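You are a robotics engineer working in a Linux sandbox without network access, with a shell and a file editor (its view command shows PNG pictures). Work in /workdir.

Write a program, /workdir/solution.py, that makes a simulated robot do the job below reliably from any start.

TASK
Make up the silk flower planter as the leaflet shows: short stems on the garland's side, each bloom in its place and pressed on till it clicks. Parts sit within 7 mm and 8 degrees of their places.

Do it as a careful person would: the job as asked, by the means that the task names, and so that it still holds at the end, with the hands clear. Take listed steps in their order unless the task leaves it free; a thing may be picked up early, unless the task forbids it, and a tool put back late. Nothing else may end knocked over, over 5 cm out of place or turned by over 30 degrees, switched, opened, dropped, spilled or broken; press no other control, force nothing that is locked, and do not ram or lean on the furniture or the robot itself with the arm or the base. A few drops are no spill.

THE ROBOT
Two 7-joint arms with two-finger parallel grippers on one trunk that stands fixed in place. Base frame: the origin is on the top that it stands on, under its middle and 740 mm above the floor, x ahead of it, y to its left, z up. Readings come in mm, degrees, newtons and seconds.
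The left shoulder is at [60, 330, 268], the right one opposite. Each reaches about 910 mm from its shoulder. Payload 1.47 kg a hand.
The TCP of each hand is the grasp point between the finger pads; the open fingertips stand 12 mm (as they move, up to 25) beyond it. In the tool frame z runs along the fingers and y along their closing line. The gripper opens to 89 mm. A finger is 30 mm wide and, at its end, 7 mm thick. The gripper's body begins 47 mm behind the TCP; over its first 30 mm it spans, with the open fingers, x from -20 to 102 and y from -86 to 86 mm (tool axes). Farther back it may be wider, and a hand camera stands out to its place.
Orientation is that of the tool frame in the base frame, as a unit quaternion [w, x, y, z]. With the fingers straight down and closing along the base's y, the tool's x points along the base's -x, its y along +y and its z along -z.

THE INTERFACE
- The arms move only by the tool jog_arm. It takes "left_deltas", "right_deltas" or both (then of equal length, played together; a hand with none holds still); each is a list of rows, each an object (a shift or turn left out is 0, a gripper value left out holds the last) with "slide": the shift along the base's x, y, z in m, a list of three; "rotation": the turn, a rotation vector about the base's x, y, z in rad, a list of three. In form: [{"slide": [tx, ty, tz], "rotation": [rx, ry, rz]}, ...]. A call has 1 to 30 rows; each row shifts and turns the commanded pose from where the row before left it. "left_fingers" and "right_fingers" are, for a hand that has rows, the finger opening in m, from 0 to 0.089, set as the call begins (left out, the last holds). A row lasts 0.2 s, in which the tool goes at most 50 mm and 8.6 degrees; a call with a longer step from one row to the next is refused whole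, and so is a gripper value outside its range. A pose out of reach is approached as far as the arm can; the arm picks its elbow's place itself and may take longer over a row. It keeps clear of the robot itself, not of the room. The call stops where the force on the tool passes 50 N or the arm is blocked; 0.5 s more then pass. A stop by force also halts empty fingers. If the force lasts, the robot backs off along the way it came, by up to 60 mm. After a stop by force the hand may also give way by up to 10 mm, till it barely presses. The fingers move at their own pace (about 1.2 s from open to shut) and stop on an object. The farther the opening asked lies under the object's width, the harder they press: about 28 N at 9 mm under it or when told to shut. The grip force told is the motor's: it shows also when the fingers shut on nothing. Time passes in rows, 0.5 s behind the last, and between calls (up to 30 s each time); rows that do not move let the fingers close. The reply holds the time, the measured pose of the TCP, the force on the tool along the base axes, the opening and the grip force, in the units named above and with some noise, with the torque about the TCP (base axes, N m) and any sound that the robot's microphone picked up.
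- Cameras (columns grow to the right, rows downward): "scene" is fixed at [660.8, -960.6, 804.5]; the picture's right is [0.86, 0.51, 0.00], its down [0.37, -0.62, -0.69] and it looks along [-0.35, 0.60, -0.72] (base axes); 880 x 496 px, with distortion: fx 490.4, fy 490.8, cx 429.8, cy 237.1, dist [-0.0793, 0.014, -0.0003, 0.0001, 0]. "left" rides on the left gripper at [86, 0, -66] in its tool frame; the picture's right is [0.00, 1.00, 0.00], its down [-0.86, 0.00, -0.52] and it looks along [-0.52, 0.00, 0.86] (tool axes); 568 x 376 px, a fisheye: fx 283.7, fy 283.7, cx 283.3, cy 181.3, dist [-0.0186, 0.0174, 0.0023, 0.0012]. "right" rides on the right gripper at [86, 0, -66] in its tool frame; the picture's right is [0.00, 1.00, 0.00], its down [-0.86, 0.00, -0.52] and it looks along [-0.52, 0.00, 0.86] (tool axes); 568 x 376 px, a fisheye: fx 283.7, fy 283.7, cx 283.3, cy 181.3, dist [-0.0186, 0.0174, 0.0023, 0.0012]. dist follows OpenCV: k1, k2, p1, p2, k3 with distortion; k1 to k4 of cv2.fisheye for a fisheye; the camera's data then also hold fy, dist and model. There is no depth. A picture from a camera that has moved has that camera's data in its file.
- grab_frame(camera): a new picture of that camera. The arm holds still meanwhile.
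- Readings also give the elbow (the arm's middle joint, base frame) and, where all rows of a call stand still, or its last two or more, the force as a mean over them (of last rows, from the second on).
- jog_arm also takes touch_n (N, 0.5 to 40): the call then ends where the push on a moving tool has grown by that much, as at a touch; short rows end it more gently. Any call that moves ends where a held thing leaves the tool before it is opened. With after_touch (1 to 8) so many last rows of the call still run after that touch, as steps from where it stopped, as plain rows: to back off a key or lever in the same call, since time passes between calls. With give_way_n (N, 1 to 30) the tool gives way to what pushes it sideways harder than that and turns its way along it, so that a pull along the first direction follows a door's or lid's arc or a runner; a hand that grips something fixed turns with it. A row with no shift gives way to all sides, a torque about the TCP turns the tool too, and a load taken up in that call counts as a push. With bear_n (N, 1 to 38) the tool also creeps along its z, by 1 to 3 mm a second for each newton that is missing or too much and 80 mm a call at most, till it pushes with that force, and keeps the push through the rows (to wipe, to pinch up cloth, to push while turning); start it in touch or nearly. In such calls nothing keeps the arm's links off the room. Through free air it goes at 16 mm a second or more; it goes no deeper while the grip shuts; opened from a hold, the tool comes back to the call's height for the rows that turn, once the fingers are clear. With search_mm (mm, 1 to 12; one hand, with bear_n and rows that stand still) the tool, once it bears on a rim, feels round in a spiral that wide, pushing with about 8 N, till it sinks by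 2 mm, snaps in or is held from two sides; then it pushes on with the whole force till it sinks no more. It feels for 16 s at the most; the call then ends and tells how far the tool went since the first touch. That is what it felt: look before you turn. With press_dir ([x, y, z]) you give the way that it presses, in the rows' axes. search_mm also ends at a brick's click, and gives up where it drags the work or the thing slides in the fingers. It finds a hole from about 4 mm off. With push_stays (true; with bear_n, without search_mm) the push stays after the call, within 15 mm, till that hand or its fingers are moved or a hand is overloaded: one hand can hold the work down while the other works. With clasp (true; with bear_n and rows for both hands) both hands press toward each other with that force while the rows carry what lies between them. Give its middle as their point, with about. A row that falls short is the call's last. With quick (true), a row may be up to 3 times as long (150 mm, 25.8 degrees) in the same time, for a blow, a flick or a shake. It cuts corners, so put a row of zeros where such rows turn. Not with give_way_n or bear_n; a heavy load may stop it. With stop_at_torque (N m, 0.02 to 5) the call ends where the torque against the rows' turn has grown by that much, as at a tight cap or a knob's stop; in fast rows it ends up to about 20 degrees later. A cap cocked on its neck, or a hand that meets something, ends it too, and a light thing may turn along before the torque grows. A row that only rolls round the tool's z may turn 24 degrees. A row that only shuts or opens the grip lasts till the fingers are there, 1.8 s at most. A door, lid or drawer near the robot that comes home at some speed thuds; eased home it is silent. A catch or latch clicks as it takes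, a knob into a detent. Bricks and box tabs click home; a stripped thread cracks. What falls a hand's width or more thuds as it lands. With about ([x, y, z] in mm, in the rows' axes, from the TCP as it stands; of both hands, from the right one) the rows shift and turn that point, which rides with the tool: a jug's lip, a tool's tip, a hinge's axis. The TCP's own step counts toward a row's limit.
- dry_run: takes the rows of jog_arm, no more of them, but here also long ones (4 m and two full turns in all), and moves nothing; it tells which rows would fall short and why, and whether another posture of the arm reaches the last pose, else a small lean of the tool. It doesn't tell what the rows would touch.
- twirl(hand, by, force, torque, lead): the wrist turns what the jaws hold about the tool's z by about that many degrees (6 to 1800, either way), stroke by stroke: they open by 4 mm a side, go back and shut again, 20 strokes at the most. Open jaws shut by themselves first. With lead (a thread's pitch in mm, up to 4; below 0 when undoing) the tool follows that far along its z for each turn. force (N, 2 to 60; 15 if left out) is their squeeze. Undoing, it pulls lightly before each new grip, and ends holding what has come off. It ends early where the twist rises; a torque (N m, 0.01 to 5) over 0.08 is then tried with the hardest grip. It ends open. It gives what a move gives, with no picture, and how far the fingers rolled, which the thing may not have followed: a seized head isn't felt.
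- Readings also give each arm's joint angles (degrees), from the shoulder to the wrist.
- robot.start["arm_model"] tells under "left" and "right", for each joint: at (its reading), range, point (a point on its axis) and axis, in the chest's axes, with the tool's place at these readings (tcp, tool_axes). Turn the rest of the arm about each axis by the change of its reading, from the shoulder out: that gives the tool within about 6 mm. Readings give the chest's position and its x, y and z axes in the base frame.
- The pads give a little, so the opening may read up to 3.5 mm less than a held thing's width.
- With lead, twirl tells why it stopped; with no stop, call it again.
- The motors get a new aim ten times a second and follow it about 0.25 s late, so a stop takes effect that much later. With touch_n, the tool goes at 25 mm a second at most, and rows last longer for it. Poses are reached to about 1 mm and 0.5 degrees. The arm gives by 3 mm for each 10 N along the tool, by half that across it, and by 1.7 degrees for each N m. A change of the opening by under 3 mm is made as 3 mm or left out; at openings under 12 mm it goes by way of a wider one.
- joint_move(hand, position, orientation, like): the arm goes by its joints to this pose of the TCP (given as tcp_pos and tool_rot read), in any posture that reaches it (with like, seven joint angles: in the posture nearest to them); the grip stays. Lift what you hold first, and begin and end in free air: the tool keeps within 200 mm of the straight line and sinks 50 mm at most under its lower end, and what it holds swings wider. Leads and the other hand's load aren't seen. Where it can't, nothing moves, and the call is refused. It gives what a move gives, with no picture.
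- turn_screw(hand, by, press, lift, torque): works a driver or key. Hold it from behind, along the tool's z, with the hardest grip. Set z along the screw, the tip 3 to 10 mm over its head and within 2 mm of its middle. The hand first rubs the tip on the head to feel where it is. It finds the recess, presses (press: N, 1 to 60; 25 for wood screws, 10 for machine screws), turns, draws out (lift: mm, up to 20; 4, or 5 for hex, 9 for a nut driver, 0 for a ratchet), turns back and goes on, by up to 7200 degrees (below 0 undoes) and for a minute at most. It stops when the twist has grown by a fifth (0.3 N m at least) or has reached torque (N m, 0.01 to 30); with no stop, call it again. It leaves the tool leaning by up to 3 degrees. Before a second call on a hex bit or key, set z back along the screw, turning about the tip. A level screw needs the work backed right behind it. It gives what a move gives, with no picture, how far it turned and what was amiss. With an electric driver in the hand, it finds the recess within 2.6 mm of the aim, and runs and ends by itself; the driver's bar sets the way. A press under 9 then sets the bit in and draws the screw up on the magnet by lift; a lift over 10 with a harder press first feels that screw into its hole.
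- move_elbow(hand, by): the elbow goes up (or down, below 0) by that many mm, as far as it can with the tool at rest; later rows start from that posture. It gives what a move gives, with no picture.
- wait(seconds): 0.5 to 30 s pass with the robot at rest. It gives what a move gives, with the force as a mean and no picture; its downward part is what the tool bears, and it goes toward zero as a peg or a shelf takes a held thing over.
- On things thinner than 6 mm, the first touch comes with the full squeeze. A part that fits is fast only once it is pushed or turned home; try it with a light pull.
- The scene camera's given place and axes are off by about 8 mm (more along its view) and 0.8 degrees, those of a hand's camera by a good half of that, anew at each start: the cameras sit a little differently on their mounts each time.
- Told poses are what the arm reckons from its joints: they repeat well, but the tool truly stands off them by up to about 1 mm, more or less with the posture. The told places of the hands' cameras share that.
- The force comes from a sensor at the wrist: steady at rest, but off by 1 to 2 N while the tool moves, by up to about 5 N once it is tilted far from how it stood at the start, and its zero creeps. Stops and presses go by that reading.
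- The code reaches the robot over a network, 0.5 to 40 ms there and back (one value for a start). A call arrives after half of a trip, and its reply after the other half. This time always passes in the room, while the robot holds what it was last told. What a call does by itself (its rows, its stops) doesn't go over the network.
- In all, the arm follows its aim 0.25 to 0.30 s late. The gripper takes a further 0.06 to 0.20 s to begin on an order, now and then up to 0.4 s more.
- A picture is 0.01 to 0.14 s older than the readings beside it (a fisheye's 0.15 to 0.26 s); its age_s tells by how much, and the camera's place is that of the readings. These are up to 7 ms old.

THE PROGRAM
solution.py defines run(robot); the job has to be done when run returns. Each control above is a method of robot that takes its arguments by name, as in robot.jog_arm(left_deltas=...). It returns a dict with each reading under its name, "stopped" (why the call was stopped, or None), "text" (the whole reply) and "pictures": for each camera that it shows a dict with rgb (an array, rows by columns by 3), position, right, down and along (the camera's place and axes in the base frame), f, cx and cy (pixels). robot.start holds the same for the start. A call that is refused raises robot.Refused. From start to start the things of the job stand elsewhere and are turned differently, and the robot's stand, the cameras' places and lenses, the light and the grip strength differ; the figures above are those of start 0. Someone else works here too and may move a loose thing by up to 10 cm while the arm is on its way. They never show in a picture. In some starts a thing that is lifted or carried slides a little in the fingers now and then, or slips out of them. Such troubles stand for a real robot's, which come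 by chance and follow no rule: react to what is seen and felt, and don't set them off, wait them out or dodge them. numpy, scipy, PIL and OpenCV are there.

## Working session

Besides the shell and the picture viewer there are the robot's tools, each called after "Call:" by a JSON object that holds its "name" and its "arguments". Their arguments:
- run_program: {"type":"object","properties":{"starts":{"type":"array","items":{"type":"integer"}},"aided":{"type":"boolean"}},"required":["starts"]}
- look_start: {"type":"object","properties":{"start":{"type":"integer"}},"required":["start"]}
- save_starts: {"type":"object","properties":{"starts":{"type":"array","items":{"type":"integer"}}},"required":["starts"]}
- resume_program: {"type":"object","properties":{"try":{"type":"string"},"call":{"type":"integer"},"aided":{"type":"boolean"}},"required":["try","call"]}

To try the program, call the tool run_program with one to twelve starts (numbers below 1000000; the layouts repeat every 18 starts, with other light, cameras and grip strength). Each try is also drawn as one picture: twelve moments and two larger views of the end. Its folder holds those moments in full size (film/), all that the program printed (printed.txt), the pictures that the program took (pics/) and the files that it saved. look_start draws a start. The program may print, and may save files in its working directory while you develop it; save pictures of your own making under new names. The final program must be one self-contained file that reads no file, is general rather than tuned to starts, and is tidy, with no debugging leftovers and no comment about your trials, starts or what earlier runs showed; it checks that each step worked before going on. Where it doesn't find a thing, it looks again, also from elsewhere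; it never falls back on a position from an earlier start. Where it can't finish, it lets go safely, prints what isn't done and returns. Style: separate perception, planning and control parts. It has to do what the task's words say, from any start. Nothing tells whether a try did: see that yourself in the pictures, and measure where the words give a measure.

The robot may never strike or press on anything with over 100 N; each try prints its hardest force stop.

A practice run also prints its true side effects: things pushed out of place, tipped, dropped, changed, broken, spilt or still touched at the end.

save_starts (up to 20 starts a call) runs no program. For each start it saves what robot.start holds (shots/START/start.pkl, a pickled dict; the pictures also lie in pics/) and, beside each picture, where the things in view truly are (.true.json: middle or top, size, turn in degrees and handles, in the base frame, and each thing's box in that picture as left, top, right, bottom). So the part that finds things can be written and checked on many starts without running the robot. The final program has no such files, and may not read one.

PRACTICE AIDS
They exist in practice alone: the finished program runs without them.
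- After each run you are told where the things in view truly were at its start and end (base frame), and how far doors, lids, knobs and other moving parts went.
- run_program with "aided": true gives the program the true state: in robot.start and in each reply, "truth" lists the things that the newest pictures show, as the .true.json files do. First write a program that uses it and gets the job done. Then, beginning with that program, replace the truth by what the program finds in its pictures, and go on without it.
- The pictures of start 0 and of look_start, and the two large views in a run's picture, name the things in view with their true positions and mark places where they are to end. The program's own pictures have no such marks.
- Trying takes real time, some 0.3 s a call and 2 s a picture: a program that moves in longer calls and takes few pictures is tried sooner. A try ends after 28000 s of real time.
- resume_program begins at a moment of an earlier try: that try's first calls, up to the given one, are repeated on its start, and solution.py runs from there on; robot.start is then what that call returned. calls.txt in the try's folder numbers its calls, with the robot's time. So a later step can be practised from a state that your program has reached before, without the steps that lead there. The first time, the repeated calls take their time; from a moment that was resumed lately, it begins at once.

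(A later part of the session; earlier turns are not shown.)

```bash
cd /workdir && cat src/e_find.py src/f_scene.py
```

```text
class Hull:
    """The space over the table that no view shows to be empty, colour by colour, apart from what is known."""
    COARSE, FINE = 9.0, 3.0

    def __init__(self, views, table, crates, known):
        self.views, self.table = views, table
        self.walls = [wall for crate in crates for wall in crate.walls()]
        self.pale = [crate.box for crate in crates if crate.kind in ("planter", "leaflet")]
        self.solids = [solid for crate in crates for solid in crate.solids()] + known
        cells = table.points(self.COARSE, np.arange(self.COARSE / 2, 200, self.COARSE)).reshape(-1, 3)
        self.cells = cells[table.holds(cells, 10)]
        self.classes = shown(views, self.cells, grow=4)

    def _kept(self, points, colours, grow):
        classes = shown(self.views, points, self.walls, grow)
        if colours == WHITE:
            for row, view in zip(classes, self.views):
                eye = view.pose.p
                ground = eye + (points - eye) * (eye[2] / np.maximum(eye[2] - points[:, 2:], 1))
                pale = [np.isfinite(box.crossed(eye, points)) for box in self.pale] + [~self.table.holds(ground, 25)]
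                row[np.any(pale, 0) & (row & WHITE > 0)] = 0
        yes, no = votes(classes, colours)
        return points[(yes >= 2) & (yes >= 4 * no + 1)]

    def points(self, colours):
        yes, no = votes(self.classes, colours, TABLE)
        cells = self.cells[(yes >= 2) & (yes > 2 * no)]
        cells = self._kept(cells[clearance(self.solids, cells, 0.0) > -2], colours, 4)
        within = self.FINE * grid(*[(-1, 0, 1)] * 3).reshape(-1, 3) @ self.table.frame.R.T
        points = (cells[:, None] + within).reshape(-1, 3)
        return self._kept(points[clearance(self.solids, points, 0.0) > 2.5], colours, 0)


def longest_line(points):
    """A point on, and the way of, the longest unbroken straight row of the points, and that row's points."""
    a = points[RANDOM.integers(len(points), size=4000)]
    b = points[RANDOM.integers(len(points), size=4000)]
    pairs = np.flatnonzero((norm(a - b) > 30) & (norm(a - b) < 170))[:700]
    best = (0, None)
    for start, way in zip(a[pairs], unit(b - a)[pairs]):
        along = (points - start) @ way
        close = (norm(points - start - along[:, None] * way) < 3.5) & (np.abs(along) < 190)
        filled = np.bincount(((along[close] + 190) / 5).astype(int), minlength=77)
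        gains = np.cumsum(np.where(filled > 0, 1 + 0.03 * np.minimum(filled, 6), -0.8))
        end = np.argmax(gains - np.minimum.accumulate(gains))
        begin = np.argmin(gains[:end + 1])
        if gains[end] - gains[begin] > best[0]:
            best = gains[end] - gains[begin], close & (along + 190 > 5 * begin + 5) & (along + 190 < 5 * end + 5)
    return points[best[1]] if best[0] > 11 else None


def stems_on_line(middle, line, views, walls, kinds):
    """The stems along a line whose length and leaves suit the pictures best, each with its worth."""
    options = []
    for way in (line, -line):
        spots = middle + np.arange(-230.0, 230.0)[:, None] * way
        yes, no = votes(shown(views, spots, walls, grow=1), GREEN)
        green = np.cumsum(np.where(spots[:, 2] < -3, -3, (yes - 2 * no) / np.maximum(yes + 2 * no, 2)))
        ring = 9 * heading(np.arange(0, 360, 30.0)) @ axes_from(way, (0.36, 0.48, 0.8)).T
        yes, no = votes(shown(views, spots[:, None] + ring, walls), GREEN)
        leafy = np.cumsum(np.minimum((yes > no).mean(1), 0.4))
        for kind in kinds:
            length = STEM_LENGTH[kind]
            feet = np.arange(int(232 - length), 229)
            ends = feet + int(length)
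            floating = np.minimum(spots[feet, 2], spots[ends, 2]) > 42
            worth = (green[ends] - green[feet]) / 124 + (leafy[ends - 42] - leafy[ends - 60]) / 40 - 0.2 * floating
            peaks = np.flatnonzero(worth == ndimage.maximum_filter1d(worth, 13))
            options += [(worth[k], Part(kind, spots[feet[k]], way)) for k in peaks]
    options.sort(key=lambda option: -option[0])
    return [option for option in options[:5] if option[0] > options[0][0] - 0.3]


def best_stem(middle, line, views, walls, kinds=tuple(STEM_LENGTH)):
    """The stem that fits best along a line, the share of its outline that is seen, and its worth.

    A fit that leaves the line gives a better line, along which the ends are sought again."""
    for _ in range(3):
        options = [(*fit(stem, views, walls, reaches=(6, 4, 2)), worth)
                   for worth, stem in stems_on_line(middle, line, views, walls, kinds)]
        stem, share, worth = max(options, key=lambda option: 1.5 * option[1] + option[2])
        if share < 0.15 or norm(np.cross([stem.foot - middle, stem.tip - middle], line)).max() < 2:
            break
        middle, line = stem.middle, stem.axis
    return stem.placed(Pose(max(2.8 - stem.foot[2], 0) * UP)), share, worth


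def stem_at(place, views, walls):
    """The stem in a hole, where it may also stand too high or upside down, and the share of its outline in view."""
    rivals = [place, Part(place.kind, place.tip, -UP)] + [place.placed(Pose(rise * UP)) for rise in (12, 22, 32)]
    return max((fit(stem, views, walls, (2, 2, 2, 1.2, 1.2, 1e-3), Pose(place.at(HOLE_DEPTH)), reaches=(6, 4, 2))
                for stem in rivals), key=lambda found: found[1])


def surest_first(found):
    return [part for _, part in sorted(found, key=lambda pair: -pair[0])]


def find_stems(hull):
    """The stems, the surest first."""
    points, found = hull.points(GREEN), []
    for _ in range(18):
        row = longest_line(points) if len(points) > 20 else None
        if row is None:
            break
        line = np.linalg.svd(row - row.mean(0), full_matrices=False)[2][0]
        stem, share, worth = best_stem(row.mean(0), line, hull.views, hull.walls)
        taken = clearance([solid for _, seen in found for solid in seen.solids()], stem.probes(), 3.0) < 0
        taken |= clearance(hull.solids, stem.probes(), 0.0) < 0
        if share > 0.3 and share + worth > 1.0 and taken.mean() < 0.45:
            found.append((share, stem))
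            points = points[clearance(stem.solids(), points, 0.0) > 4]
        points = points[cdist(points, row).min(1) > (2 if share > 0.3 else 6)]
    return surest_first(found)


SHIFT_ONLY = (10, 10, 15, 1e-3, 1e-3, 1e-3)
SLIDE_ONLY = (10, 10, 0.3, 1e-3, 1e-3, 1e-3)


def lumps(points, step):
    """Places where the points lie thick with few round about, the most marked first."""
    cells = ((points - points.min(0)) / step).astype(int)
    counts = np.zeros(cells.max(0) + 1)
    np.add.at(counts, tuple(cells.T), 1)
    inner, outer = (ndimage.uniform_filter(counts, size, mode="constant") for size in (3, 9))
    worth = inner - 1.3 * outer
    peaks = np.argwhere((worth == ndimage.maximum_filter(worth, 3)) & (worth > 4))
    return points.min(0) + (peaks[np.argsort(-worth[tuple(peaks.T)])] + 0.5) * step


def find_blooms(hull, kind):
    """The blooms of one colour, the surest first. Much else is white, so a white one must show more of its outline."""
    points, found, tried = hull.points(COLOURS[kind]), [], []
    least = 0.45 if kind == "white" else 0.25
    for middle in lumps(points, hull.COARSE) if len(points) else []:
        if len(tried) == 5 or any(norm(middle - place) < 28 for place in tried):
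            continue
        for _ in range(3):
            middle = points[norm(points - middle) < 24].mean(0)
        tried.append(middle)
        bloom, share = fit(Part(kind, middle - BLOOM_WAIST * UP, UP), hull.views, hull.walls, SHIFT_ONLY)
        filled = (norm(points - bloom.middle) < 24).sum() > 350
        if share > least and filled and all(norm(bloom.middle - seen.middle) > 30 for _, seen in found):
            found.append((share, bloom))
    return surest_first(found)


def socket_evidence(middle, axes, views, walls):
    """For each axis that a bloom with this middle may have, how well the views show its socket there."""
    sockets = middle - axes * (BLOOM_WAIST - 4.5)
    probes = sockets[:, None] + 2.5 * grid(*[(-1, 1)] * 3).reshape(-1, 3)
    evidence = np.zeros(len(axes))
    for view, classes in zip(views, shown(views, probes, walls)):
        sight = unit(probes - view.pose.p)
        beyond = np.maximum(((probes - middle) * sight).sum(-1, keepdims=True), 0)
        bare = norm(probes - beyond * sight - middle) > BLOOM_WIDTH / 2 - 3
        evidence += (np.where(classes & (GREEN | OLIVE) > 0, 1.0, -0.7 * (classes > 0)) * bare).mean(1)
    return evidence


def study_bloom(bloom, views, walls, ground):
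    """The bloom with its lean, which its socket and its height give away, and the share of its outline that is seen.

    It most likely rests on the ground, but may also lie on something else."""
    def merit(middle, axes):
        height, leans = min(middle[2] - ground, BLOOM_WAIST), angle_between(axes, UP)
        likely = sum(np.exp(-((leans - lean) / 18) ** 2 - ((height - waist) / 6) ** 2)
                     for lean, waist in BLOOM_RESTS.items())
        raised = np.clip((middle[2] - ground - BLOOM_WAIST) / 4, 0, 1)
        return socket_evidence(middle, axes, views, walls) / len(views) + 0.25 * likely * (1 - 0.5 * raised)

    middle = fit(bloom, views, walls, SHIFT_ONLY, reaches=(16, 12, 8, 5, 3))[0].middle
    standing, lying = (level(middle) + (ground + BLOOM_RESTS[lean]) * UP for lean in (UPRIGHT, ON_ITS_SIDE))
    standing, _ = fit(Part(bloom.kind, standing - BLOOM_WAIST * UP, UP), views, walls, SLIDE_ONLY, reaches=(12, 8))
    starts = [(standing.middle, UP, SLIDE_ONLY), (middle, UP, SHIFT_ONLY), (middle, -UP, SHIFT_ONLY)]
    for at, leans, doubt in ((middle, range(12, 170, 12), (5, 5, 5, 8, 8, 8)),
                             (lying, [ON_ITS_SIDE], (5, 5, 0.5, 1, 1, 12))):
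        slanted = np.array([turn(heading(yaw), lean) @ UP for lean in leans for yaw in range(0, 360, 12)])
        starts.append((at, slanted[np.argmax(merit(at, slanted))], doubt))
    fits = [fit(Part(bloom.kind, at - BLOOM_WAIST * axis, axis), views, walls, doubt, reaches=(5, 3, 2))
            for at, axis, doubt in starts]
    fits = fits[:3] + [(seen, share) for seen, share in fits[3:] if 9 < seen.lean < 165]
    return max(fits, key=lambda found: found[1] + 0.4 * merit(found[0].middle, found[0].axis[None])[0])


def study_holder(holder, views, walls=()):
    """The holder on whichever side it lies, which its outline and its holes tell; and the share of that outline."""
    options = []
    for roll in (0, 90, 180, 270):
        seen, share = fit(holder.rolled(roll), views, walls, reaches=(6, 4, 2))
        sights = [view.pose.p - seen.middle for view in views]
        facing = sum(norm(sight) < 500 and angle_between(sight, seen.pose.R[:, 2]) < 56 for sight in sights)
        placed, count = fit_holes(seen, views, doubt=(2, 2, 2, 1, 1, 1))
        options.append((share + 0.3 * (count - 1.5 * facing) / (4 * facing + 2) + 0.03 * (roll == 0), placed, share))
    return max(options, key=lambda option: option[0])[1:]


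def tumbled_holder(views, table):
    """The holder however it lies, sought along the space that shows its colour; None if it isn't seen."""
    points = kept = Hull(views, table, [], []).points(OLIVE)
    for radius in (150, 80, 55, 45):
        if len(kept) < 4000:
            return None
        middle = np.median(kept, 0)
        line = np.linalg.svd(kept - middle, full_matrices=False)[2][0]
        kept = points[(norm(np.cross(points - middle, line)) < radius) & (norm(points - middle) < 170)]
    centred = Pose(kept.mean(0), axes_from(UP - line * line[2], line))
    rough = Crate("holder", centred * Pose(-SIZES["holder"][2] / 2 * UP))
    fits = [fit(rough.rolled(roll), views, reaches=(18, 11, 6, 3)) for roll in range(0, 180, 20)]
    holder, share = study_holder(max(fits, key=lambda found: found[1])[0], views)
    return holder if share > 0.25 else None


def find_holder(views, table, floor):
    """The holder, which is expected to stand on a floor of this height. Its holes tell whether it does."""
    holder, count = find_crate("holder", views, table, floor=floor, least=0.6), 0
    if holder:
        holder, count = fit_holes(holder, views, reach=14, doubt=(10, 10, 10, 2, 2, 5))
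    if count < 8 or holder.lean > 3 or abs(holder.pose.p[2] - floor) > 4:
        holder = tumbled_holder(views, table) or holder
    if holder is None:
        return None
    for height in (0.0, PLANTER_FLOOR):
        pose = upright(level(holder.pose.p) + height * UP, bearing(holder.pose.R[:, 0]))
        standing = Crate("holder", pose, seated=height > 0)
        if abs(holder.pose.p[2] - height) < 4 and holder.lean < 3:
            if not standing.seated or presence(planter_round(standing), views, [standing.box]) > 0:
                return fit_holes(standing, views)[0]
    return replace(holder, seated=False)


def pushed_along(holder, view):
    """Whether the holder's holes show farther along it than where they should."""
    counts = [len(find_holes(view, holder.placed(Pose(slide * holder.pose.R[:, 0])), 15)[0]) for slide in (0, -28, 28)]
    return max(counts) >= counts[0] + 2


def planter_round(holder):
    return Crate("planter", upright(level(holder.pose.p), bearing(holder.pose.R[:, 0])))


# How a part may have slid along itself (mm) or turned between the pads (degrees); the first is none.
SLIPS = [(0, 0)] + [(0, twist) for twist in (-8, 8, -16, 16, -24, 24)] + [(slide, 0) for slide in (-6, 6, -12, 12)]
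BLOOM_SLIPS = SLIPS + [(0, twist) for twist in (-34, 34, -45, 45, -57, 57)]


def study_load(load, view):
    """The load as the hand's own picture shows it, in the tool frame; None if it isn't there."""
    believed = load.placed(view.tool)
    if load.kind == "holder":
        seen, count = fit_holes(believed, [view.bare()], reach=15, doubt=(8, 0.5, 3, 0.2, 4, 0.2))
        if seen.pose.gap(believed.pose)[1] < 2.2:
            seen, count = fit_holes(believed, [view.bare()], reach=15, doubt=(8, 0.5, 3, 0.2, 0.2, 0.2))
        return seen.placed(view.tool.inverse()) if count >= 2 else None
    along = (np.array([0, 0, fingertip(7) - 8]) - load.foot) @ load.axis
    pivot, bare = view.tool * Pose(load.at(along), axes_from(load.axis, (0, 1, 0))), [view.bare()]
    doubt = (0.5, 1.0, 3.0, 3.0, 1.5, 1e-3) if load.is_stem else (1.0, 1.5, 1.5, 3.0, 5.0, 1e-3)
    starts = [pivot.nudged([0, 0, slide, twist, 0, 0]) for slide, twist in (SLIPS if load.is_stem else BLOOM_SLIPS)]
    fits = [fit(believed.placed(start * pivot.inverse()), bare, (), doubt, start, reaches=(10, 6, 3, 2))
            for start in starts]
    seen, share = max(fits, key=lambda found: found[1])
    if share < max(fits[0][1] + 0.14, 0.66):
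        seen, share = fits[0]
    return seen.placed(view.tool.inverse()) if share > 0.13 else None
@dataclass
class Scene:
    """What is known of the things on the table. Mounted parts are kept by (hole, kind), in the holder's frame.

    A hole is unchecked from when a stem is brought to it till it has been looked at closely."""
    table: Table
    fixtures: list
    crates: dict = field(default_factory=dict)
    loose: list = field(default_factory=list)
    mounted: dict = field(default_factory=dict)
    unchecked: set = field(default_factory=set)
    views: list = field(default_factory=list)
    garland_known: bool = False

    @property
    def holder(self):
        return self.crates["holder"]

    @property
    def seated(self):
        return "holder" in self.crates and self.holder.seated

    def things(self):
        return [*self.crates.values(), *self.loose, *(self.standing(*key) for key in self.mounted)]

    def room(self, without=()):
        """The solids that stand on the table, and the wall."""
        things = [thing for thing in self.things() if thing not in without]
        return self.table.wall() + [solid for thing in things for solid in thing.solids()]

    def walls(self, without=None):
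        return [wall for crate in self.crates.values() if crate is not without for wall in crate.walls()]

    def bloom_boxes(self, half):
        return [Box(Pose(part.middle), [-half] * 3, [half] * 3) for part in self.things() if part.kind in BLOOMS]

    def ground(self, point):
        """The height of the top under a point."""
        boxes = [crate.box for kind, crate in self.crates.items() if kind in ("block", "board", "holder")]
        tops = [box.bounds[1][2] for box in boxes if box.distance(np.array([*point[:2], box.pose.p[2]])) < 0]
        return max(tops, default=0.0)

    def standing(self, hole, kind):
        return self.mounted[hole, kind].placed(self.holder.pose)

    def place(self, hole, kind):
        """Where a part belongs."""
        if kind == "holder":
            return Crate(kind, self.crates["planter"].pose.shifted(PLANTER_FLOOR * UP), seated=True)
        if kind in STEM_LENGTH:
            return Part(kind, self.holder.pose.out(HOLES[hole] - HOLE_DEPTH * UP), UP)
        return Part(kind, self.standing(hole, stem_for(hole)).tip - (PIN + 1) * UP, UP)

    def open_steps(self):
        """For each of the leaflet's steps that isn't done, the parts still wanted, by hole."""
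        steps = [{hole: kind for hole, kind in step.items()
                  if not ((hole, kind) in self.mounted or kind == "holder" and self.seated)}
                 for step in STEPS]
        return [step for step in steps if step]

    def wanted(self):
        return Counter(kind for step in self.open_steps() for kind in step.values() if kind != "holder")

    def unseen(self, held=()):
        """The kinds of things that should be on the table, unless they are held, and have not been found."""
        wanted = Counter(["holder", "planter", "leaflet", "block", "board"]) + self.wanted()
        return list((wanted - Counter(thing.kind for thing in [*self.crates.values(), *self.loose, *held])).elements())

    def add(self, thing):
        if isinstance(thing, Crate):
            self.crates[thing.kind] = thing
        else:
            self.loose.append(thing)

    def remove(self, thing):
        if isinstance(thing, Crate):
            del self.crates[thing.kind]
        else:
            self.loose.remove(thing)

    def mount(self, hole, part):
        self.mounted[hole, part.kind] = part.placed(self.holder.pose.inverse())

    def take_stock(self, views):
        """Find everything afresh in pictures of the whole table."""
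        self.views = views
        self._find_crates(views)
        for hole in self.unchecked:
            self.mount(hole, self.place(hole, stem_for(hole)))
        for hole, kind in list(self.mounted):
            part = self.standing(hole, kind)
            if (presence(part, views, self.walls()) < -0.2
                    or hole in self.unchecked and stem_at(part, views, self.walls())[1] < 0.25):
                del self.mounted[hole, kind]
        standing = [solid for key in self.mounted for solid in self.standing(*key).solids()]
        hull = Hull(views, self.table, self.crates.values(), self.fixtures + standing)
        self.loose = []
        for part in find_stems(hull) + [bloom for kind in BLOOMS for bloom in find_blooms(hull, kind)]:
            ground = self.ground(part.middle)
            if not part.is_stem and part.middle[2] - ground < BLOOM_WAIST - 4:
                part, _ = study_bloom(part, views, self.walls(), ground)
            if sum(part.kind == known.kind for known in self.loose) < self.wanted()[part.kind]:
                self.loose.append(part)

    def _find_crates(self, views):
        """A crate that is too much hidden to be found is kept where it was, as long as its colour shows there."""
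        former = self.crates
        if self.garland_known:
            self._follow_planter(views)
        else:
            holder = find_holder(views, self.table, PLANTER_FLOOR if self.seated else 0.0)
            self.crates = {"holder": holder} if holder else {}
        for kind in ("leaflet", "planter", "block", "board"):
            walls = [known.box for known in self.crates.values()]
            if kind == "planter" and self.seated:
                crate = planter_round(self.holder)
            else:
                crate = find_crate(kind, views, self.table, walls)
            if kind in former and (crate is None or norm(crate.middle - former[kind].middle) > 150):
                crate = former[kind] if presence(former[kind], views, walls) > 0 else crate
            if crate:
                self.crates[kind] = fit_rim(crate, views) if kind == "planter" else crate

    def _follow_planter(self, views):
        """Keep the seated holder where it is known to be, unless the views show it elsewhere."""
        holder, count = fit_holes(self.holder, views)
        if count < 8:
            holder = find_crate("holder", views, self.table, floor=PLANTER_FLOOR, least=0.6) or self.holder
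            holder = self.holder.placed(self.holder.motion_to(fit_holes(holder, views, reach=14)[0]))
        distance, angle = holder.pose.gap(self.holder.pose)
        self.crates = {"holder": holder if distance > 6 or angle > 3 else self.holder}

    def confirm(self, views, near, reach=260.0):
        """Make sure that the things near a point are still where they were seen."""
        for thing in self.things():
            if norm(thing.middle - near) < reach and thing.kind != "leaflet":
                if presence(thing, views, self.walls(thing)) < (0 if isinstance(thing, Crate) else -0.3):
                    raise Trouble(f"{name(thing)} is no longer where it was seen")

    def restudy(self, thing, views):
        """Place a loose thing anew by close pictures."""
        walls = self.walls(thing)
        if thing.kind == "holder" and thing.lean < 3:
            seen, count = fit_holes(thing, views, reach=12, doubt=(10, 10, 3, 1, 1, 5))
            sure = count >= 3
        elif thing.kind == "holder":
            seen, share = study_holder(thing, views, walls)
            sure = share > 0.25
        elif thing.is_stem:
            seen, share, _ = best_stem(thing.middle, thing.axis, views, walls, [thing.kind])
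            sure = share > 0.3
        else:
            seen, share = study_bloom(thing, views, walls, self.ground(thing.middle))
            sure = share > 0.3
        if not sure:
            raise Trouble(f"{name(thing)} is not made out from close by")
        self.remove(thing)
        self.add(seen)
        return seen

    def restudy_holder(self, views):
        """Place the seated holder anew by its empty holes."""
        holder, count = fit_holes(self.holder, views, reach=9, doubt=(3, 3, 1, 0.05, 0.05, 1))
        if not count:
            raise Trouble("the holder's holes are not where they were seen")
        self.crates["holder"] = holder

    def restudy_stem(self, hole, views):
        """Place a mounted stem anew; it may lean a little in its hole."""
        stem = self.standing(hole, stem_for(hole))
        walls, pivot = self.walls() + self.bloom_boxes(17), Pose(stem.at(HOLE_DEPTH))
        stem, share = fit(stem, views, walls, (2, 2, 1.5, 1, 1, 1e-3), pivot, reaches=(6, 3, 2))
        if share < 0.25:
            raise Trouble(f"the stem in hole {hole} is not where it was seen")
        self.mount(hole, stem)

    def check_hole(self, hole, views):
        """Count the stem in a hole as mounted if close pictures show it at the bottom, and else as loose."""
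        place = self.place(hole, stem_for(hole))
        stem, share = stem_at(place, views, self.walls())
        self.unchecked.remove(hole)
        del self.mounted[hole, place.kind]
        if share < 0.35:
            raise Trouble(f"no stem is seen standing in hole {hole}")
        if abs(stem.tip[2] - place.tip[2]) < 5:
            self.mount(hole, stem)
        else:
            self.add(stem)

    def turn_to_garland(self, views):
        """Set the holder's -y on the garland's side, if the views tell which that is."""
        planter = Crate("planter", self.holder.placed(self.holder.motion_to(self.crates["planter"])).pose)
        side = garland_side(planter, views, self.walls(self.crates["planter"]) + self.bloom_boxes(24))
        self.garland_known = abs(side) >= 1
        if side >= 1:
            self.crates["holder"] = replace(self.holder, pose=self.holder.frames()[1])


def stem_for(hole):
    return "long" if hole % 2 else "short"


def name(thing):
    return f"the {thing.kind}" + (" stem" if thing.kind in STEM_LENGTH else " bloom" if thing.kind in BLOOMS else "")
```

Call:
{"name": "run_program", "arguments": {"starts": [132,133,134,135,136,137,138,139,140,141,142,143]}}

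```text
start 132: the program ran to its end; ended at 1017 s after 676 calls; force stops 0; side effects: none; picture: runs/057_start132/film.png
truly, at the start (base frame, mm): garland planter middle [380.0, -290.0, 26.0], turned -45.0 degrees; stem holder middle [445.0, -233.0, 31.0], turned -43.0 degrees; short stem middle [92.0, -223.0, 12.0], turned -27.0 degrees; long stem middle [384.0, -37.0, 11.0], turned -50.0 degrees; short stem middle [206.0, -352.0, 12.0], turned 162.0 degrees; long stem middle [570.0, -189.0, 8.0], turned 82.0 degrees; short stem middle [335.0, -422.0, 12.0], turned -121.0 degrees; long stem middle [334.0, 68.0, 11.0], turned 32.0 degrees; silk bloom middle [724.0, -484.0, 20.0], turned 125.0 degrees; silk bloom middle [561.0, -383.0, 30.0], turned 163.0 degrees; silk bloom middle [652.0, -577.0, 20.0], turned -100.0 degrees; silk bloom middle [447.0, -512.0, 20.0], turned -30.0 degrees; silk bloom middle [499.0, -564.0, 20.0], turned 171.0 degrees; silk bloom middle [567.0, -627.0, 20.0], turned -72.0 degrees; stem block middle [202.0, -103.0, 18.0], turned -45.0 degrees; planter leaflet middle [666.0, -73.0, 133.0], turned -38.0 degrees
truly, at the end (base frame, mm): garland planter middle [378.0, -293.0, 26.0], turned -45.0 degrees; stem holder middle [378.0, -292.0, 39.0], turned -45.0 degrees; short stem middle [350.0, -284.0, 87.0], turned 104.0 degrees; long stem middle [400.0, -297.0, 115.0], turned -151.0 degrees; short stem middle [290.0, -232.0, 87.0], turned -130.0 degrees; long stem middle [343.0, -233.0, 115.0], turned 150.0 degrees; short stem middle [412.0, -344.0, 87.0], turned 77.0 degrees; long stem middle [459.0, -355.0, 115.0], turned 177.0 degrees; silk bloom middle [293.0, -229.0, 160.0], turned 37.0 degrees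; silk bloom middle [350.0, -234.0, 215.0], turned 103.0 degrees; silk bloom middle [350.0, -290.0, 160.0], turned -129.0 degrees; silk bloom middle [404.0, -295.0, 215.0], turned 17.0 degrees; silk bloom middle [409.0, -350.0, 160.0], turned -16.0 degrees; silk bloom middle [463.0, -355.0, 215.0], turned -139.0 degrees
Trouble: the load has slipped out of the right hand. | The planter is made up.

start 133: the program ran to its end; ended at 1299 s after 852 calls; force stops 0; side effects: none; picture: runs/057_start133/film.png
truly, at the start (base frame, mm): garland planter middle [339.0, 269.0, 26.0], turned -135.0 degrees; stem holder middle [381.0, 45.0, 31.0], turned -132.0 degrees; short stem middle [393.0, 519.0, 12.0], turned -85.0 degrees; long stem middle [466.0, 232.0, 11.0], turned 43.0 degrees; short stem middle [676.0, 281.0, 12.0], turned -69.0 degrees; long stem middle [404.0, 197.0, 11.0], turned 51.0 degrees; short stem middle [293.0, 370.0, 12.0], turned -146.0 degrees; long stem middle [472.0, 569.0, 11.0], turned 59.0 degrees; silk bloom middle [80.0, 158.0, 20.0], turned 125.0 degrees; silk bloom middle [211.0, 128.0, 30.0], turned -156.0 degrees; silk bloom middle [45.0, 86.0, 20.0], turned -74.0 degrees; silk bloom middle [164.0, 223.0, 20.0], turned -49.0 degrees; silk bloom middle [247.0, 287.0, 20.0], turned 76.0 degrees; silk bloom middle [148.0, -79.0, 20.0], turned -141.0 degrees; planter leaflet middle [634.0, 45.0, 133.0], turned -141.0 degrees; bloom board middle [166.0, 67.0, 12.0], turned -135.0 degrees
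truly, at the end (base frame, mm): garland planter middle [340.0, 267.0, 26.0], turned -134.0 degrees; stem holder middle [340.0, 269.0, 39.0], turned -134.0 degrees; short stem middle [344.0, 291.0, 87.0], turned -79.0 degrees; long stem middle [333.0, 245.0, 115.0], turned 156.0 degrees; short stem middle [402.0, 351.0, 87.0], turned -81.0 degrees; long stem middle [391.0, 302.0, 115.0], turned -162.0 degrees; short stem middle [280.0, 234.0, 87.0], turned -176.0 degrees; long stem middle [283.0, 178.0, 114.0], turned -35.0 degrees; silk bloom middle [285.0, 235.0, 160.0], turned -92.0 degrees; silk bloom middle [280.0, 178.0, 215.0], turned -135.0 degrees; silk bloom middle [341.0, 297.0, 160.0], turned 57.0 degrees; silk bloom middle [337.0, 243.0, 215.0], turned 5.0 degrees; silk bloom middle [401.0, 355.0, 160.0], turned 99.0 degrees; silk bloom middle [395.0, 303.0, 215.0], turned -104.0 degrees
Trouble: the load has slipped out of the left hand. | Trouble: the load has slipped out of the left hand. | Trouble: the right hand came to a stop 5 mm from its aim. | The planter is made up.

start 134: the program ran to its end; ended at 1082 s after 702 calls; force stops 0; side effects: none; picture: runs/057_start134/film.png
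truly, at the start (base frame, mm): garland planter middle [368.0, -297.0, 26.0], turned -45.0 degrees; stem holder middle [448.0, -250.0, 31.0], turned 135.0 degrees; short stem middle [289.0, 4.0, 12.0], turned 16.0 degrees; long stem middle [195.0, 83.0, 11.0], turned -1.0 degrees; short stem middle [360.0, -75.0, 12.0], turned -45.0 degrees; long stem middle [248.0, -349.0, 8.0], turned -72.0 degrees; short stem middle [106.0, -223.0, 12.0], turned -63.0 degrees; long stem middle [518.0, -173.0, 11.0], turned -23.0 degrees; silk bloom middle [549.0, -602.0, 20.0], turned 162.0 degrees; silk bloom middle [491.0, -437.0, 30.0], turned 139.0 degrees; silk bloom middle [623.0, -530.0, 30.0], turned -148.0 degrees; silk bloom middle [327.0, -402.0, 17.0], turned 56.0 degrees; silk bloom middle [652.0, -392.0, 20.0], turned 142.0 degrees; silk bloom middle [619.0, -289.0, 20.0], turned -30.0 degrees; planter leaflet middle [573.0, 0.0, 133.0], turned -46.0 degrees; stem block middle [202.0, -103.0, 18.0], turned -45.0 degrees
truly, at the end (base frame, mm): garland planter middle [369.0, -295.0, 26.0], turned -45.0 degrees; stem holder middle [368.0, -295.0, 39.0], turned 135.0 degrees; short stem middle [343.0, -287.0, 87.0], turned 83.0 degrees; long stem middle [392.0, -303.0, 115.0], turned -146.0 degrees; short stem middle [403.0, -347.0, 87.0], turned 76.0 degrees; long stem middle [334.0, -237.0, 115.0], turned 136.0 degrees; short stem middle [287.0, -234.0, 87.0], turned -27.0 degrees; long stem middle [449.0, -358.0, 115.0], turned 171.0 degrees; silk bloom middle [283.0, -231.0, 160.0], turned -14.0 degrees; silk bloom middle [339.0, -241.0, 215.0], turned -135.0 degrees; silk bloom middle [342.0, -291.0, 160.0], turned 31.0 degrees; silk bloom middle [397.0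, -303.0, 215.0], turned -9.0 degrees; silk bloom middle [402.0, -351.0, 160.0], turned -88.0 degrees; silk bloom middle [453.0, -358.0, 215.0], turned -135.0 degrees
Trouble: the fingers closed to 32 mm on the yellow bloom. | The planter is made up.

start 135: the program ran to its end; ended at 1049 s after 694 calls; force stops 0; side effects: none; picture: runs/057_start135/film.png
truly, at the start (base frame, mm): garland planter middle [278.0, -348.0, 26.0], turned 68.0 degrees; stem holder middle [475.0, -244.0, 31.0], turned -43.0 degrees; short stem middle [115.0, -69.0, 66.0], turned -43.0 degrees; long stem middle [133.0, 89.0, 11.0], turned 4.0 degrees; short stem middle [141.0, -208.0, 12.0], turned -65.0 degrees; long stem middle [298.0, 39.0, 8.0], turned -117.0 degrees; short stem middle [205.0, -154.0, 66.0], turned -43.0 degrees; long stem middle [342.0, 20.0, 11.0], turned -144.0 degrees; silk bloom middle [636.0, -368.0, 20.0], turned 147.0 degrees; silk bloom middle [393.0, -444.0, 20.0], turned -118.0 degrees; silk bloom middle [513.0, -463.0, 30.0], turned -88.0 degrees; silk bloom middle [509.0, -594.0, 20.0], turned 7.0 degrees; silk bloom middle [697.0, -493.0, 20.0], turned -160.0 degrees; silk bloom middle [670.0, -584.0, 20.0], turned -106.0 degrees; planter leaflet middle [622.0, -35.0, 133.0], turned -49.0 degrees; stem block middle [179.0, -86.0, 18.0], turned -43.0 degrees
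truly, at the end (base frame, mm): garland planter middle [278.0, -347.0, 26.0], turned 68.0 degrees; stem holder middle [277.0, -346.0, 39.0], turned -112.0 degrees; short stem middle [282.0, -376.0, 87.0], turned -129.0 degrees; long stem middle [299.0, -245.0, 115.0], turned -138.0 degrees; short stem middle [251.0, -446.0, 87.0], turned 126.0 degrees; long stem middle [235.0, -401.0, 115.0], turned -144.0 degrees; short stem middle [315.0, -298.0, 87.0], turned -114.0 degrees; long stem middle [267.0, -324.0, 115.0], turned -130.0 degrees; silk bloom middle [318.0, -295.0, 160.0], turned -151.0 degrees; silk bloom middle [305.0, -240.0, 215.0], turned -41.0 degrees; silk bloom middle [286.0, -374.0, 160.0], turned -127.0 degrees; silk bloom middle [270.0, -320.0, 215.0], turned 10.0 degrees; silk bloom middle [254.0, -450.0, 160.0], turned -62.0 degrees; silk bloom middle [239.0, -398.0, 215.0], turned 109.0 degrees
Trouble: the load has slipped out of the right hand. | The planter is made up.

start 136: the program ran to its end; ended at 1108 s after 728 calls; force stops 0; side effects: none; picture: runs/057_start136/film.png
truly, at the start (base frame, mm): garland planter middle [339.0, 269.0, 26.0], turned -135.0 degrees; stem holder middle [417.0, 191.0, 31.0], turned -135.0 degrees; short stem middle [316.0, 448.0, 12.0], turned 91.0 degrees; long stem middle [597.0, 453.0, 94.0], turned -135.0 degrees; short stem middle [705.0, 389.0, 9.0], turned -16.0 degrees; long stem middle [539.0, 329.0, 8.0], turned -84.0 degrees; short stem middle [481.0, 593.0, 12.0], turned -94.0 degrees; long stem middle [441.0, 108.0, 11.0], turned 19.0 degrees; silk bloom middle [184.0, 59.0, 30.0], turned -7.0 degrees; silk bloom middle [330.0, 35.0, 20.0], turned -175.0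 degrees; silk bloom middle [88.0, 163.0, 20.0], turned 173.0 degrees; silk bloom middle [262.0, 334.0, 20.0], turned -32.0 degrees; silk bloom middle [239.0, -16.0, 20.0], turned 128.0 degrees; silk bloom middle [97.0, 1.0, 30.0], turned 150.0 degrees; planter leaflet middle [643.0, 68.0, 133.0], turned -134.0 degrees; stem block middle [534.0, 435.0, 18.0], turned -135.0 degrees
truly, at the end (base frame, mm): garland planter middle [338.0, 270.0, 26.0], turned -135.0 degrees; stem holder middle [337.0, 270.0, 39.0], turned -135.0 degrees; short stem middle [399.0, 350.0, 87.0], turned -102.0 degrees; long stem middle [333.0, 239.0, 115.0], turned -100.0 degrees; short stem middle [279.0, 233.0, 87.0], turned -116.0 degrees; long stem middle [270.0, 187.0, 115.0], turned 153.0 degrees; short stem middle [344.0, 293.0, 87.0], turned -30.0 degrees; long stem middle [388.0, 303.0, 115.0], turned 171.0 degrees; silk bloom middle [281.0, 237.0, 160.0], turned 113.0 degrees; silk bloom middle [392.0, 303.0, 215.0], turned -115.0 degrees; silk bloom middle [340.0, 296.0, 160.0], turned 20.0 degrees; silk bloom middle [334.0, 244.0, 215.0], turned -116.0 degrees; silk bloom middle [400.0, 355.0, 160.0], turned -104.0 degrees; silk bloom middle [274.0, 185.0, 215.0], turned 144.0 degrees
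Trouble: the white bloom is no longer where it was seen. | The planter is made up.

start 137: the program ran to its end; ended at 1080 s after 691 calls; force stops 0; side effects: none; picture: runs/057_start137/film.png
truly, at the start (base frame, mm): garland planter middle [393.0, -293.0, 26.0], turned -46.0 degrees; stem holder middle [451.0, -214.0, 31.0], turned -41.0 degrees; short stem middle [91.0, -205.0, 12.0], turned -75.0 degrees; long stem middle [187.0, 34.0, 11.0], turned -173.0 degrees; short stem middle [384.0, -32.0, 12.0], turned 54.0 degrees; long stem middle [234.0, -313.0, 11.0], turned -28.0 degrees; short stem middle [226.0, -172.0, 66.0], turned -45.0 degrees; long stem middle [253.0, -43.0, 11.0], turned 126.0 degrees; silk bloom middle [579.0, -624.0, 20.0], turned 15.0 degrees; silk bloom middle [580.0, -380.0, 20.0], turned 94.0 degrees; silk bloom middle [390.0, -465.0, 20.0], turned 87.0 degrees; silk bloom middle [292.0, -403.0, 20.0], turned 168.0 degrees; silk bloom middle [677.0, -412.0, 20.0], turned 81.0 degrees; silk bloom middle [648.0, -544.0, 20.0], turned -123.0 degrees; planter leaflet middle [605.0, -36.0, 133.0], turned -45.0 degrees; bloom board middle [569.0, -470.0, 12.0], turned -45.0 degrees
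truly, at the end (base frame, mm): garland planter middle [392.0, -294.0, 26.0], turned -46.0 degrees; stem holder middle [391.0, -293.0, 39.0], turned -46.0 degrees; short stem middle [312.0, -228.0, 87.0], turned 0.0 degrees; long stem middle [355.0, -237.0, 115.0], turned -165.0 degrees; short stem middle [423.0, -346.0, 87.0], turned 105.0 degrees; long stem middle [470.0, -358.0, 114.0], turned -171.0 degrees; short stem middle [362.0, -287.0, 87.0], turned 145.0 degrees; long stem middle [414.0, -298.0, 115.0], turned -161.0 degrees; silk bloom middle [424.0, -350.0, 160.0], turned -174.0 degrees; silk bloom middle [472.0, -357.0, 215.0], turned 49.0 degrees; silk bloom middle [366.0, -289.0, 160.0], turned -40.0 degrees; silk bloom middle [418.0, -297.0, 215.0], turned 82.0 degrees; silk bloom middle [307.0, -227.0, 160.0], turned -38.0 degrees; silk bloom middle [359.0, -236.0, 215.0], turned -12.0 degrees
Trouble: the white bloom is no longer where it was seen. | The planter is made up.

start 138: the program ran to its end; ended at 1324 s after 867 calls; force stops 0; side effects: none; picture: runs/057_start138/film.png
truly, at the start (base frame, mm): garland planter middle [343.0, 252.0, 26.0], turned -138.0 degrees; stem holder middle [425.0, 188.0, 31.0], turned -136.0 degrees; short stem middle [419.0, 555.0, 12.0], turned 134.0 degrees; long stem middle [597.0, 453.0, 94.0], turned -135.0 degrees; short stem middle [681.0, 527.0, 12.0], turned -15.0 degrees; long stem middle [617.0, 337.0, 8.0], turned -40.0 degrees; short stem middle [344.0, 410.0, 12.0], turned -171.0 degrees; long stem middle [649.0, 329.0, 13.0], turned 50.0 degrees; silk bloom middle [342.0, 18.0, 20.0], turned 142.0 degrees; silk bloom middle [209.0, 245.0, 20.0], turned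 -130.0 degrees; silk bloom middle [292.0, 61.0, 20.0], turned 131.0 degrees; silk bloom middle [249.0, -40.0, 20.0], turned 56.0 degrees; silk bloom middle [78.0, 124.0, 20.0], turned -2.0 degrees; silk bloom middle [121.0, 201.0, 20.0], turned 90.0 degrees; stem block middle [534.0, 435.0, 18.0], turned -135.0 degrees; planter leaflet middle [673.0, 108.0, 133.0], turned -146.0 degrees
truly, at the end (base frame, mm): garland planter middle [343.0, 252.0, 26.0], turned -138.0 degrees; stem holder middle [344.0, 253.0, 39.0], turned -139.0 degrees; short stem middle [412.0, 331.0, 87.0], turned -103.0 degrees; long stem middle [403.0, 277.0, 114.0], turned -73.0 degrees; short stem middle [347.0, 275.0, 87.0], turned -119.0 degrees; long stem middle [278.0, 176.0, 115.0], turned 68.0 degrees; short stem middle [291.0, 223.0, 87.0], turned -7.0 degrees; long stem middle [337.0, 230.0, 115.0], turned 148.0 degrees; silk bloom middle [286.0, 224.0, 160.0], turned -66.0 degrees; silk bloom middle [276.0, 172.0, 215.0], turned -129.0 degrees; silk bloom middle [349.0, 279.0, 160.0], turned -56.0 degrees; silk bloom middle [343.0, 228.0, 215.0], turned 67.0 degrees; silk bloom middle [414.0, 337.0, 160.0], turned 97.0 degrees; silk bloom middle [402.0, 279.0, 215.0], turned 136.0 degrees
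Trouble: the short stem sticks 7 mm above its place. | Trouble: the load has slipped out of the left hand. | The planter is made up.

start 139: the program ran to its end; ended at 951 s after 630 calls; force stops 0; side effects: none; picture: runs/057_start139/film.png
truly, at the start (base frame, mm): garland planter middle [368.0, -297.0, 26.0], turned -45.0 degrees; stem holder middle [434.0, -226.0, 31.0], turned -43.0 degrees; short stem middle [255.0, 36.0, 9.0], turned -36.0 degrees; long stem middle [144.0, -135.0, 39.0], turned -135.0 degrees; short stem middle [245.0, -299.0, 12.0], turned -28.0 degrees; long stem middle [336.0, 0.0, 8.0], turned 56.0 degrees; short stem middle [84.0, -201.0, 12.0], turned 130.0 degrees; long stem middle [159.0, -268.0, 8.0], turned -167.0 degrees; silk bloom middle [496.0, -508.0, 20.0], turned 4.0 degrees; silk bloom middle [670.0, -426.0, 20.0], turned 147.0 degrees; silk bloom middle [501.0, -406.0, 30.0], turned 135.0 degrees; silk bloom middle [343.0, -416.0, 20.0], turned -40.0 degrees; silk bloom middle [558.0, -602.0, 20.0], turned 152.0 degrees; silk bloom middle [581.0, -315.0, 20.0], turned 36.0 degrees; planter leaflet middle [688.0, -118.0, 133.0], turned -37.0 degrees; bloom board middle [569.0, -470.0, 12.0], turned -45.0 degrees
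truly, at the end (base frame, mm): garland planter middle [368.0, -297.0, 26.0], turned -45.0 degrees; stem holder middle [368.0, -298.0, 39.0], turned -45.0 degrees; short stem middle [287.0, -233.0, 87.0], turned 28.0 degrees; long stem middle [392.0, -297.0, 115.0], turned 118.0 degrees; short stem middle [404.0, -351.0, 87.0], turned 52.0 degrees; long stem middle [333.0, -240.0, 115.0], turned 151.0 degrees; short stem middle [345.0, -291.0, 87.0], turned 49.0 degrees; long stem middle [453.0, -366.0, 115.0], turned -119.0 degrees; silk bloom middle [401.0, -355.0, 160.0], turned -176.0 degrees; silk bloom middle [339.0, -243.0, 215.0], turned 58.0 degrees; silk bloom middle [342.0, -295.0, 160.0], turned 16.0 degrees; silk bloom middle [394.0, -301.0, 215.0], turned 30.0 degrees; silk bloom middle [283.0, -235.0, 160.0], turned 36.0 degrees; silk bloom middle [458.0, -363.0, 215.0], turned -76.0 degrees
The planter is made up.

start 140: the program ran to its end; ended at 1123 s after 701 calls; force stops 0; side effects: none; picture: runs/057_start140/film.png
truly, at the start (base frame, mm): garland planter middle [389.0, -307.0, 26.0], turned 134.0 degrees; stem holder middle [384.0, -104.0, 31.0], turned -60.0 degrees; short stem middle [119.0, -159.0, 9.0], turned 66.0 degrees; long stem middle [18.0, -135.0, 8.0], turned 1.0 degrees; short stem middle [197.0, -390.0, 9.0], turned 155.0 degrees; long stem middle [204.0, 36.0, 11.0], turned 134.0 degrees; short stem middle [250.0, -441.0, 9.0], turned -131.0 degrees; long stem middle [525.0, -227.0, 11.0], turned -167.0 degrees; silk bloom middle [605.0, -636.0, 20.0], turned -89.0 degrees; silk bloom middle [554.0, -313.0, 20.0], turned 154.0 degrees; silk bloom middle [677.0, -414.0, 20.0], turned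 78.0 degrees; silk bloom middle [696.0, -499.0, 20.0], turned -46.0 degrees; silk bloom middle [414.0, -465.0, 20.0], turned 61.0 degrees; silk bloom middle [513.0, -468.0, 30.0], turned 105.0 degrees; planter leaflet middle [544.0, 36.0, 133.0], turned -45.0 degrees; bloom board middle [569.0, -470.0, 12.0], turned -45.0 degrees
truly, at the end (base frame, mm): garland planter middle [390.0, -307.0, 26.0], turned 134.0 degrees; stem holder middle [390.0, -306.0, 39.0], turned -45.0 degrees; short stem middle [471.0, -371.0, 87.0], turned -147.0 degrees; long stem middle [310.0, -241.0, 114.0], turned 14.0 degrees; short stem middle [361.0, -252.0, 87.0], turned -32.0 degrees; long stem middle [359.0, -304.0, 115.0], turned -158.0 degrees; short stem middle [413.0, -306.0, 87.0], turned 123.0 degrees; long stem middle [420.0, -365.0, 115.0], turned -144.0 degrees; silk bloom middle [475.0, -369.0, 160.0], turned -162.0 degrees; silk bloom middle [426.0, -364.0, 215.0], turned 156.0 degrees; silk bloom middle [416.0, -310.0, 160.0], turned 31.0 degrees; silk bloom middle [363.0, -302.0, 215.0], turned 135.0 degrees; silk bloom middle [359.0, -249.0, 160.0], turned 173.0 degrees; silk bloom middle [309.0, -242.0, 215.0], turned -179.0 degrees
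Trouble: the load has slipped out of the right hand. | The planter is made up.

start 141: the program ran to its end; ended at 1075 s after 687 calls; force stops 0; side effects: none; picture: runs/057_start141/film.png
truly, at the start (base frame, mm): garland planter middle [331.0, 255.0, 26.0], turned -133.0 degrees; stem holder middle [417.0, 191.0, 31.0], turned -135.0 degrees; short stem middle [539.0, 306.0, 12.0], turned 80.0 degrees; long stem middle [601.0, 279.0, 11.0], turned -147.0 degrees; short stem middle [678.0, 452.0, 9.0], turned 135.0 degrees; long stem middle [646.0, 372.0, 8.0], turned 142.0 degrees; short stem middle [472.0, 556.0, 12.0], turned 31.0 degrees; long stem middle [305.0, 464.0, 11.0], turned -165.0 degrees; silk bloom middle [273.0, 69.0, 20.0], turned -15.0 degrees; silk bloom middle [260.0, -24.0, 20.0], turned 177.0 degrees; silk bloom middle [100.0, -70.0, 20.0], turned -70.0 degrees; silk bloom middle [400.0, 69.0, 20.0], turned 68.0 degrees; silk bloom middle [174.0, 246.0, 20.0], turned -120.0 degrees; planter leaflet middle [580.0, 36.0, 133.0], turned -137.0 degrees; stem block middle [534.0, 435.0, 18.0], turned -135.0 degrees; bloom board middle [166.0, 67.0, 12.0], turned -135.0 degrees
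truly, at the end (base frame, mm): garland planter middle [330.0, 255.0, 26.0], turned -134.0 degrees; stem holder middle [329.0, 255.0, 39.0], turned -134.0 degrees; short stem middle [333.0, 276.0, 87.0], turned -77.0 degrees; long stem middle [379.0, 290.0, 115.0], turned 174.0 degrees; short stem middle [270.0, 218.0, 87.0], turned -145.0 degrees; long stem middle [323.0, 225.0, 115.0], turned -137.0 degrees; short stem middle [389.0, 347.0, 87.0], turned 102.0 degrees; long stem middle [272.0, 173.0, 114.0], turned 58.0 degrees; silk bloom middle [392.0, 344.0, 160.0], turned 99.0 degrees; silk bloom middle [384.0, 290.0, 215.0], turned -108.0 degrees; silk bloom middle [332.0, 281.0, 160.0], turned 105.0 degrees; silk bloom middle [326.0, 228.0, 215.0], turned -98.0 degrees; silk bloom middle [274.0, 220.0, 160.0], turned 148.0 degrees; silk bloom middle [271.0, 171.0, 215.0], turned -42.0 degrees
Trouble: the load has slipped out of the left hand. | The planter is made up.

start 142: the program ran to its end; ended at 1048 s after 680 calls; force stops 0; side effects: none; picture: runs/057_start142/film.png
truly, at the start (base frame, mm): garland planter middle [339.0, 269.0, 26.0], turned -135.0 degrees; stem holder middle [397.0, 185.0, 31.0], turned -134.0 degrees; short stem middle [278.0, 334.0, 12.0], turned 59.0 degrees; long stem middle [438.0, 553.0, 14.0], turned -122.0 degrees; short stem middle [373.0, 547.0, 9.0], turned 12.0 degrees; long stem middle [553.0, 409.0, 94.0], turned -135.0 degrees; short stem middle [529.0, 173.0, 12.0], turned 60.0 degrees; long stem middle [635.0, 330.0, 11.0], turned -170.0 degrees; silk bloom middle [216.0, 126.0, 30.0], turned -132.0 degrees; silk bloom middle [167.0, 226.0, 20.0], turned -55.0 degrees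; silk bloom middle [297.0, 38.0, 20.0], turned 66.0 degrees; silk bloom middle [114.0, 148.0, 20.0], turned 129.0 degrees; silk bloom middle [187.0, -61.0, 20.0], turned 58.0 degrees; silk bloom middle [79.0, 81.0, 20.0], turned -78.0 degrees; planter leaflet middle [618.0, 27.0, 133.0], turned -140.0 degrees; stem block middle [534.0, 435.0, 18.0], turned -135.0 degrees
truly, at the end (base frame, mm): garland planter middle [340.0, 268.0, 26.0], turned -135.0 degrees; stem holder middle [339.0, 268.0, 39.0], turned -135.0 degrees; short stem middle [346.0, 292.0, 87.0], turned -36.0 degrees; long stem middle [399.0, 302.0, 115.0], turned 7.0 degrees; short stem middle [278.0, 233.0, 87.0], turned -148.0 degrees; long stem middle [334.0, 238.0, 115.0], turned -107.0 degrees; short stem middle [403.0, 349.0, 87.0], turned -78.0 degrees; long stem middle [271.0, 181.0, 115.0], turned -150.0 degrees; silk bloom middle [402.0, 353.0, 160.0], turned 2.0 degrees; silk bloom middle [394.0, 302.0, 215.0], turned 57.0 degrees; silk bloom middle [343.0, 294.0, 160.0], turned 179.0 degrees; silk bloom middle [335.0, 243.0, 215.0], turned 146.0 degrees; silk bloom middle [282.0, 236.0, 160.0], turned 163.0 degrees; silk bloom middle [275.0, 184.0, 215.0], turned -93.0 degrees
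Trouble: the load has slipped out of the left hand. | The planter is made up.

start 143: the program ran to its end; ended at 1236 s after 780 calls; force stops 0; side effects: none; picture: runs/057_start143/film.png
truly, at the start (base frame, mm): garland planter middle [336.0, 252.0, 26.0], turned -132.0 degrees; stem holder middle [417.0, 191.0, 31.0], turned -135.0 degrees; short stem middle [335.0, 515.0, 12.0], turned 144.0 degrees; long stem middle [585.0, 322.0, 11.0], turned 174.0 degrees; short stem middle [628.0, 417.0, 12.0], turned 58.0 degrees; long stem middle [411.0, 575.0, 11.0], turned 44.0 degrees; short stem middle [215.0, 295.0, 12.0], turned 27.0 degrees; long stem middle [483.0, 147.0, 11.0], turned -103.0 degrees; silk bloom middle [129.0, 176.0, 20.0], turned -34.0 degrees; silk bloom middle [125.0, 77.0, 30.0], turned -132.0 degrees; silk bloom middle [235.0, 20.0, 17.0], turned 10.0 degrees; silk bloom middle [311.0, 1.0, 20.0], turned -72.0 degrees; silk bloom middle [385.0, 52.0, 20.0], turned 116.0 degrees; silk bloom middle [184.0, -65.0, 20.0], turned 123.0 degrees; planter leaflet middle [572.0, 36.0, 133.0], turned -135.0 degrees; stem block middle [534.0, 435.0, 18.0], turned -135.0 degrees
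truly, at the end (base frame, mm): garland planter middle [334.0, 253.0, 26.0], turned -132.0 degrees; stem holder middle [333.0, 254.0, 39.0], turned -132.0 degrees; short stem middle [386.0, 340.0, 87.0], turned -144.0 degrees; long stem middle [271.0, 167.0, 115.0], turned 148.0 degrees; short stem middle [280.0, 213.0, 87.0], turned -71.0 degrees; long stem middle [384.0, 295.0, 115.0], turned 114.0 degrees; short stem middle [335.0, 276.0, 87.0], turned -77.0 degrees; long stem middle [327.0, 231.0, 115.0], turned 143.0 degrees; silk bloom middle [279.0, 218.0, 160.0], turned 153.0 degrees; silk bloom middle [275.0, 165.0, 215.0], turned -165.0 degrees; silk bloom middle [334.0, 280.0, 160.0], turned 23.0 degrees; silk bloom middle [331.0, 228.0, 215.0], turned -3.0 degrees; silk bloom middle [390.0, 343.0, 160.0], turned -11.0 degrees; silk bloom middle [386.0, 291.0, 215.0], turned -149.0 degrees
Trouble: the long stem sticks 40 mm above its place. | Trouble: the load has slipped out of the left hand. | The planter is made up.
```

```bash
cd /workdir; cat tmp/meas_p.py; head -3 tmp/m047.txt; ls runs/057_start132
```

```text
import numpy as np,sys
H=np.array([(x,-16.0*(-1)**i) for i,x in enumerate(np.linspace(-105,105,6))])
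for line in open(sys.argv[1]):
    v=[float(x) for x in line.split()]; s,px,py,pyaw,hx,hy=v[:6]; B=np.array(v[6:]).reshape(-1,3); a=np.radians(pyaw); R=np.array([[np.cos(a),-np.sin(a)],[np.sin(a),np.cos(a)]])
    L=(B[:,:2]-[px,py])@R; k=np.argmin(np.linalg.norm(L[:,None]-H,axis=2),1); d=np.linalg.norm(L-H[k],axis=1)
    ok=sorted(k)==list(range(6)) and all((z==160)==(i%2==0) for z,i in zip(B[:,2],k))
    print(int(s),'rows right' if ok else 'WRONG','holder off %.1f'%np.hypot(px-hx,py-hy),'bloom offsets',d[np.argsort(k)].round(1),'colours by list order',[int(i) for i in k])
109 324 -247 -46 324 -248 357 -304 160 409 -311 215 298 -244 160 350 -252 215 239 -184 160 295 -192 215
110 326 -326 -128 324 -327 274 -364 160 375 -286 215 323 -298 160 324 -353 215 375 -234 160 272 -419 215
111 353 277 -136 352 277 296 245 160 412 309 215 355 306 160 347 251 215 415 362 160 287 193 215
calls.txt
data.pkl
film
film.png
log.txt
pics
printed.txt
solution.py
```

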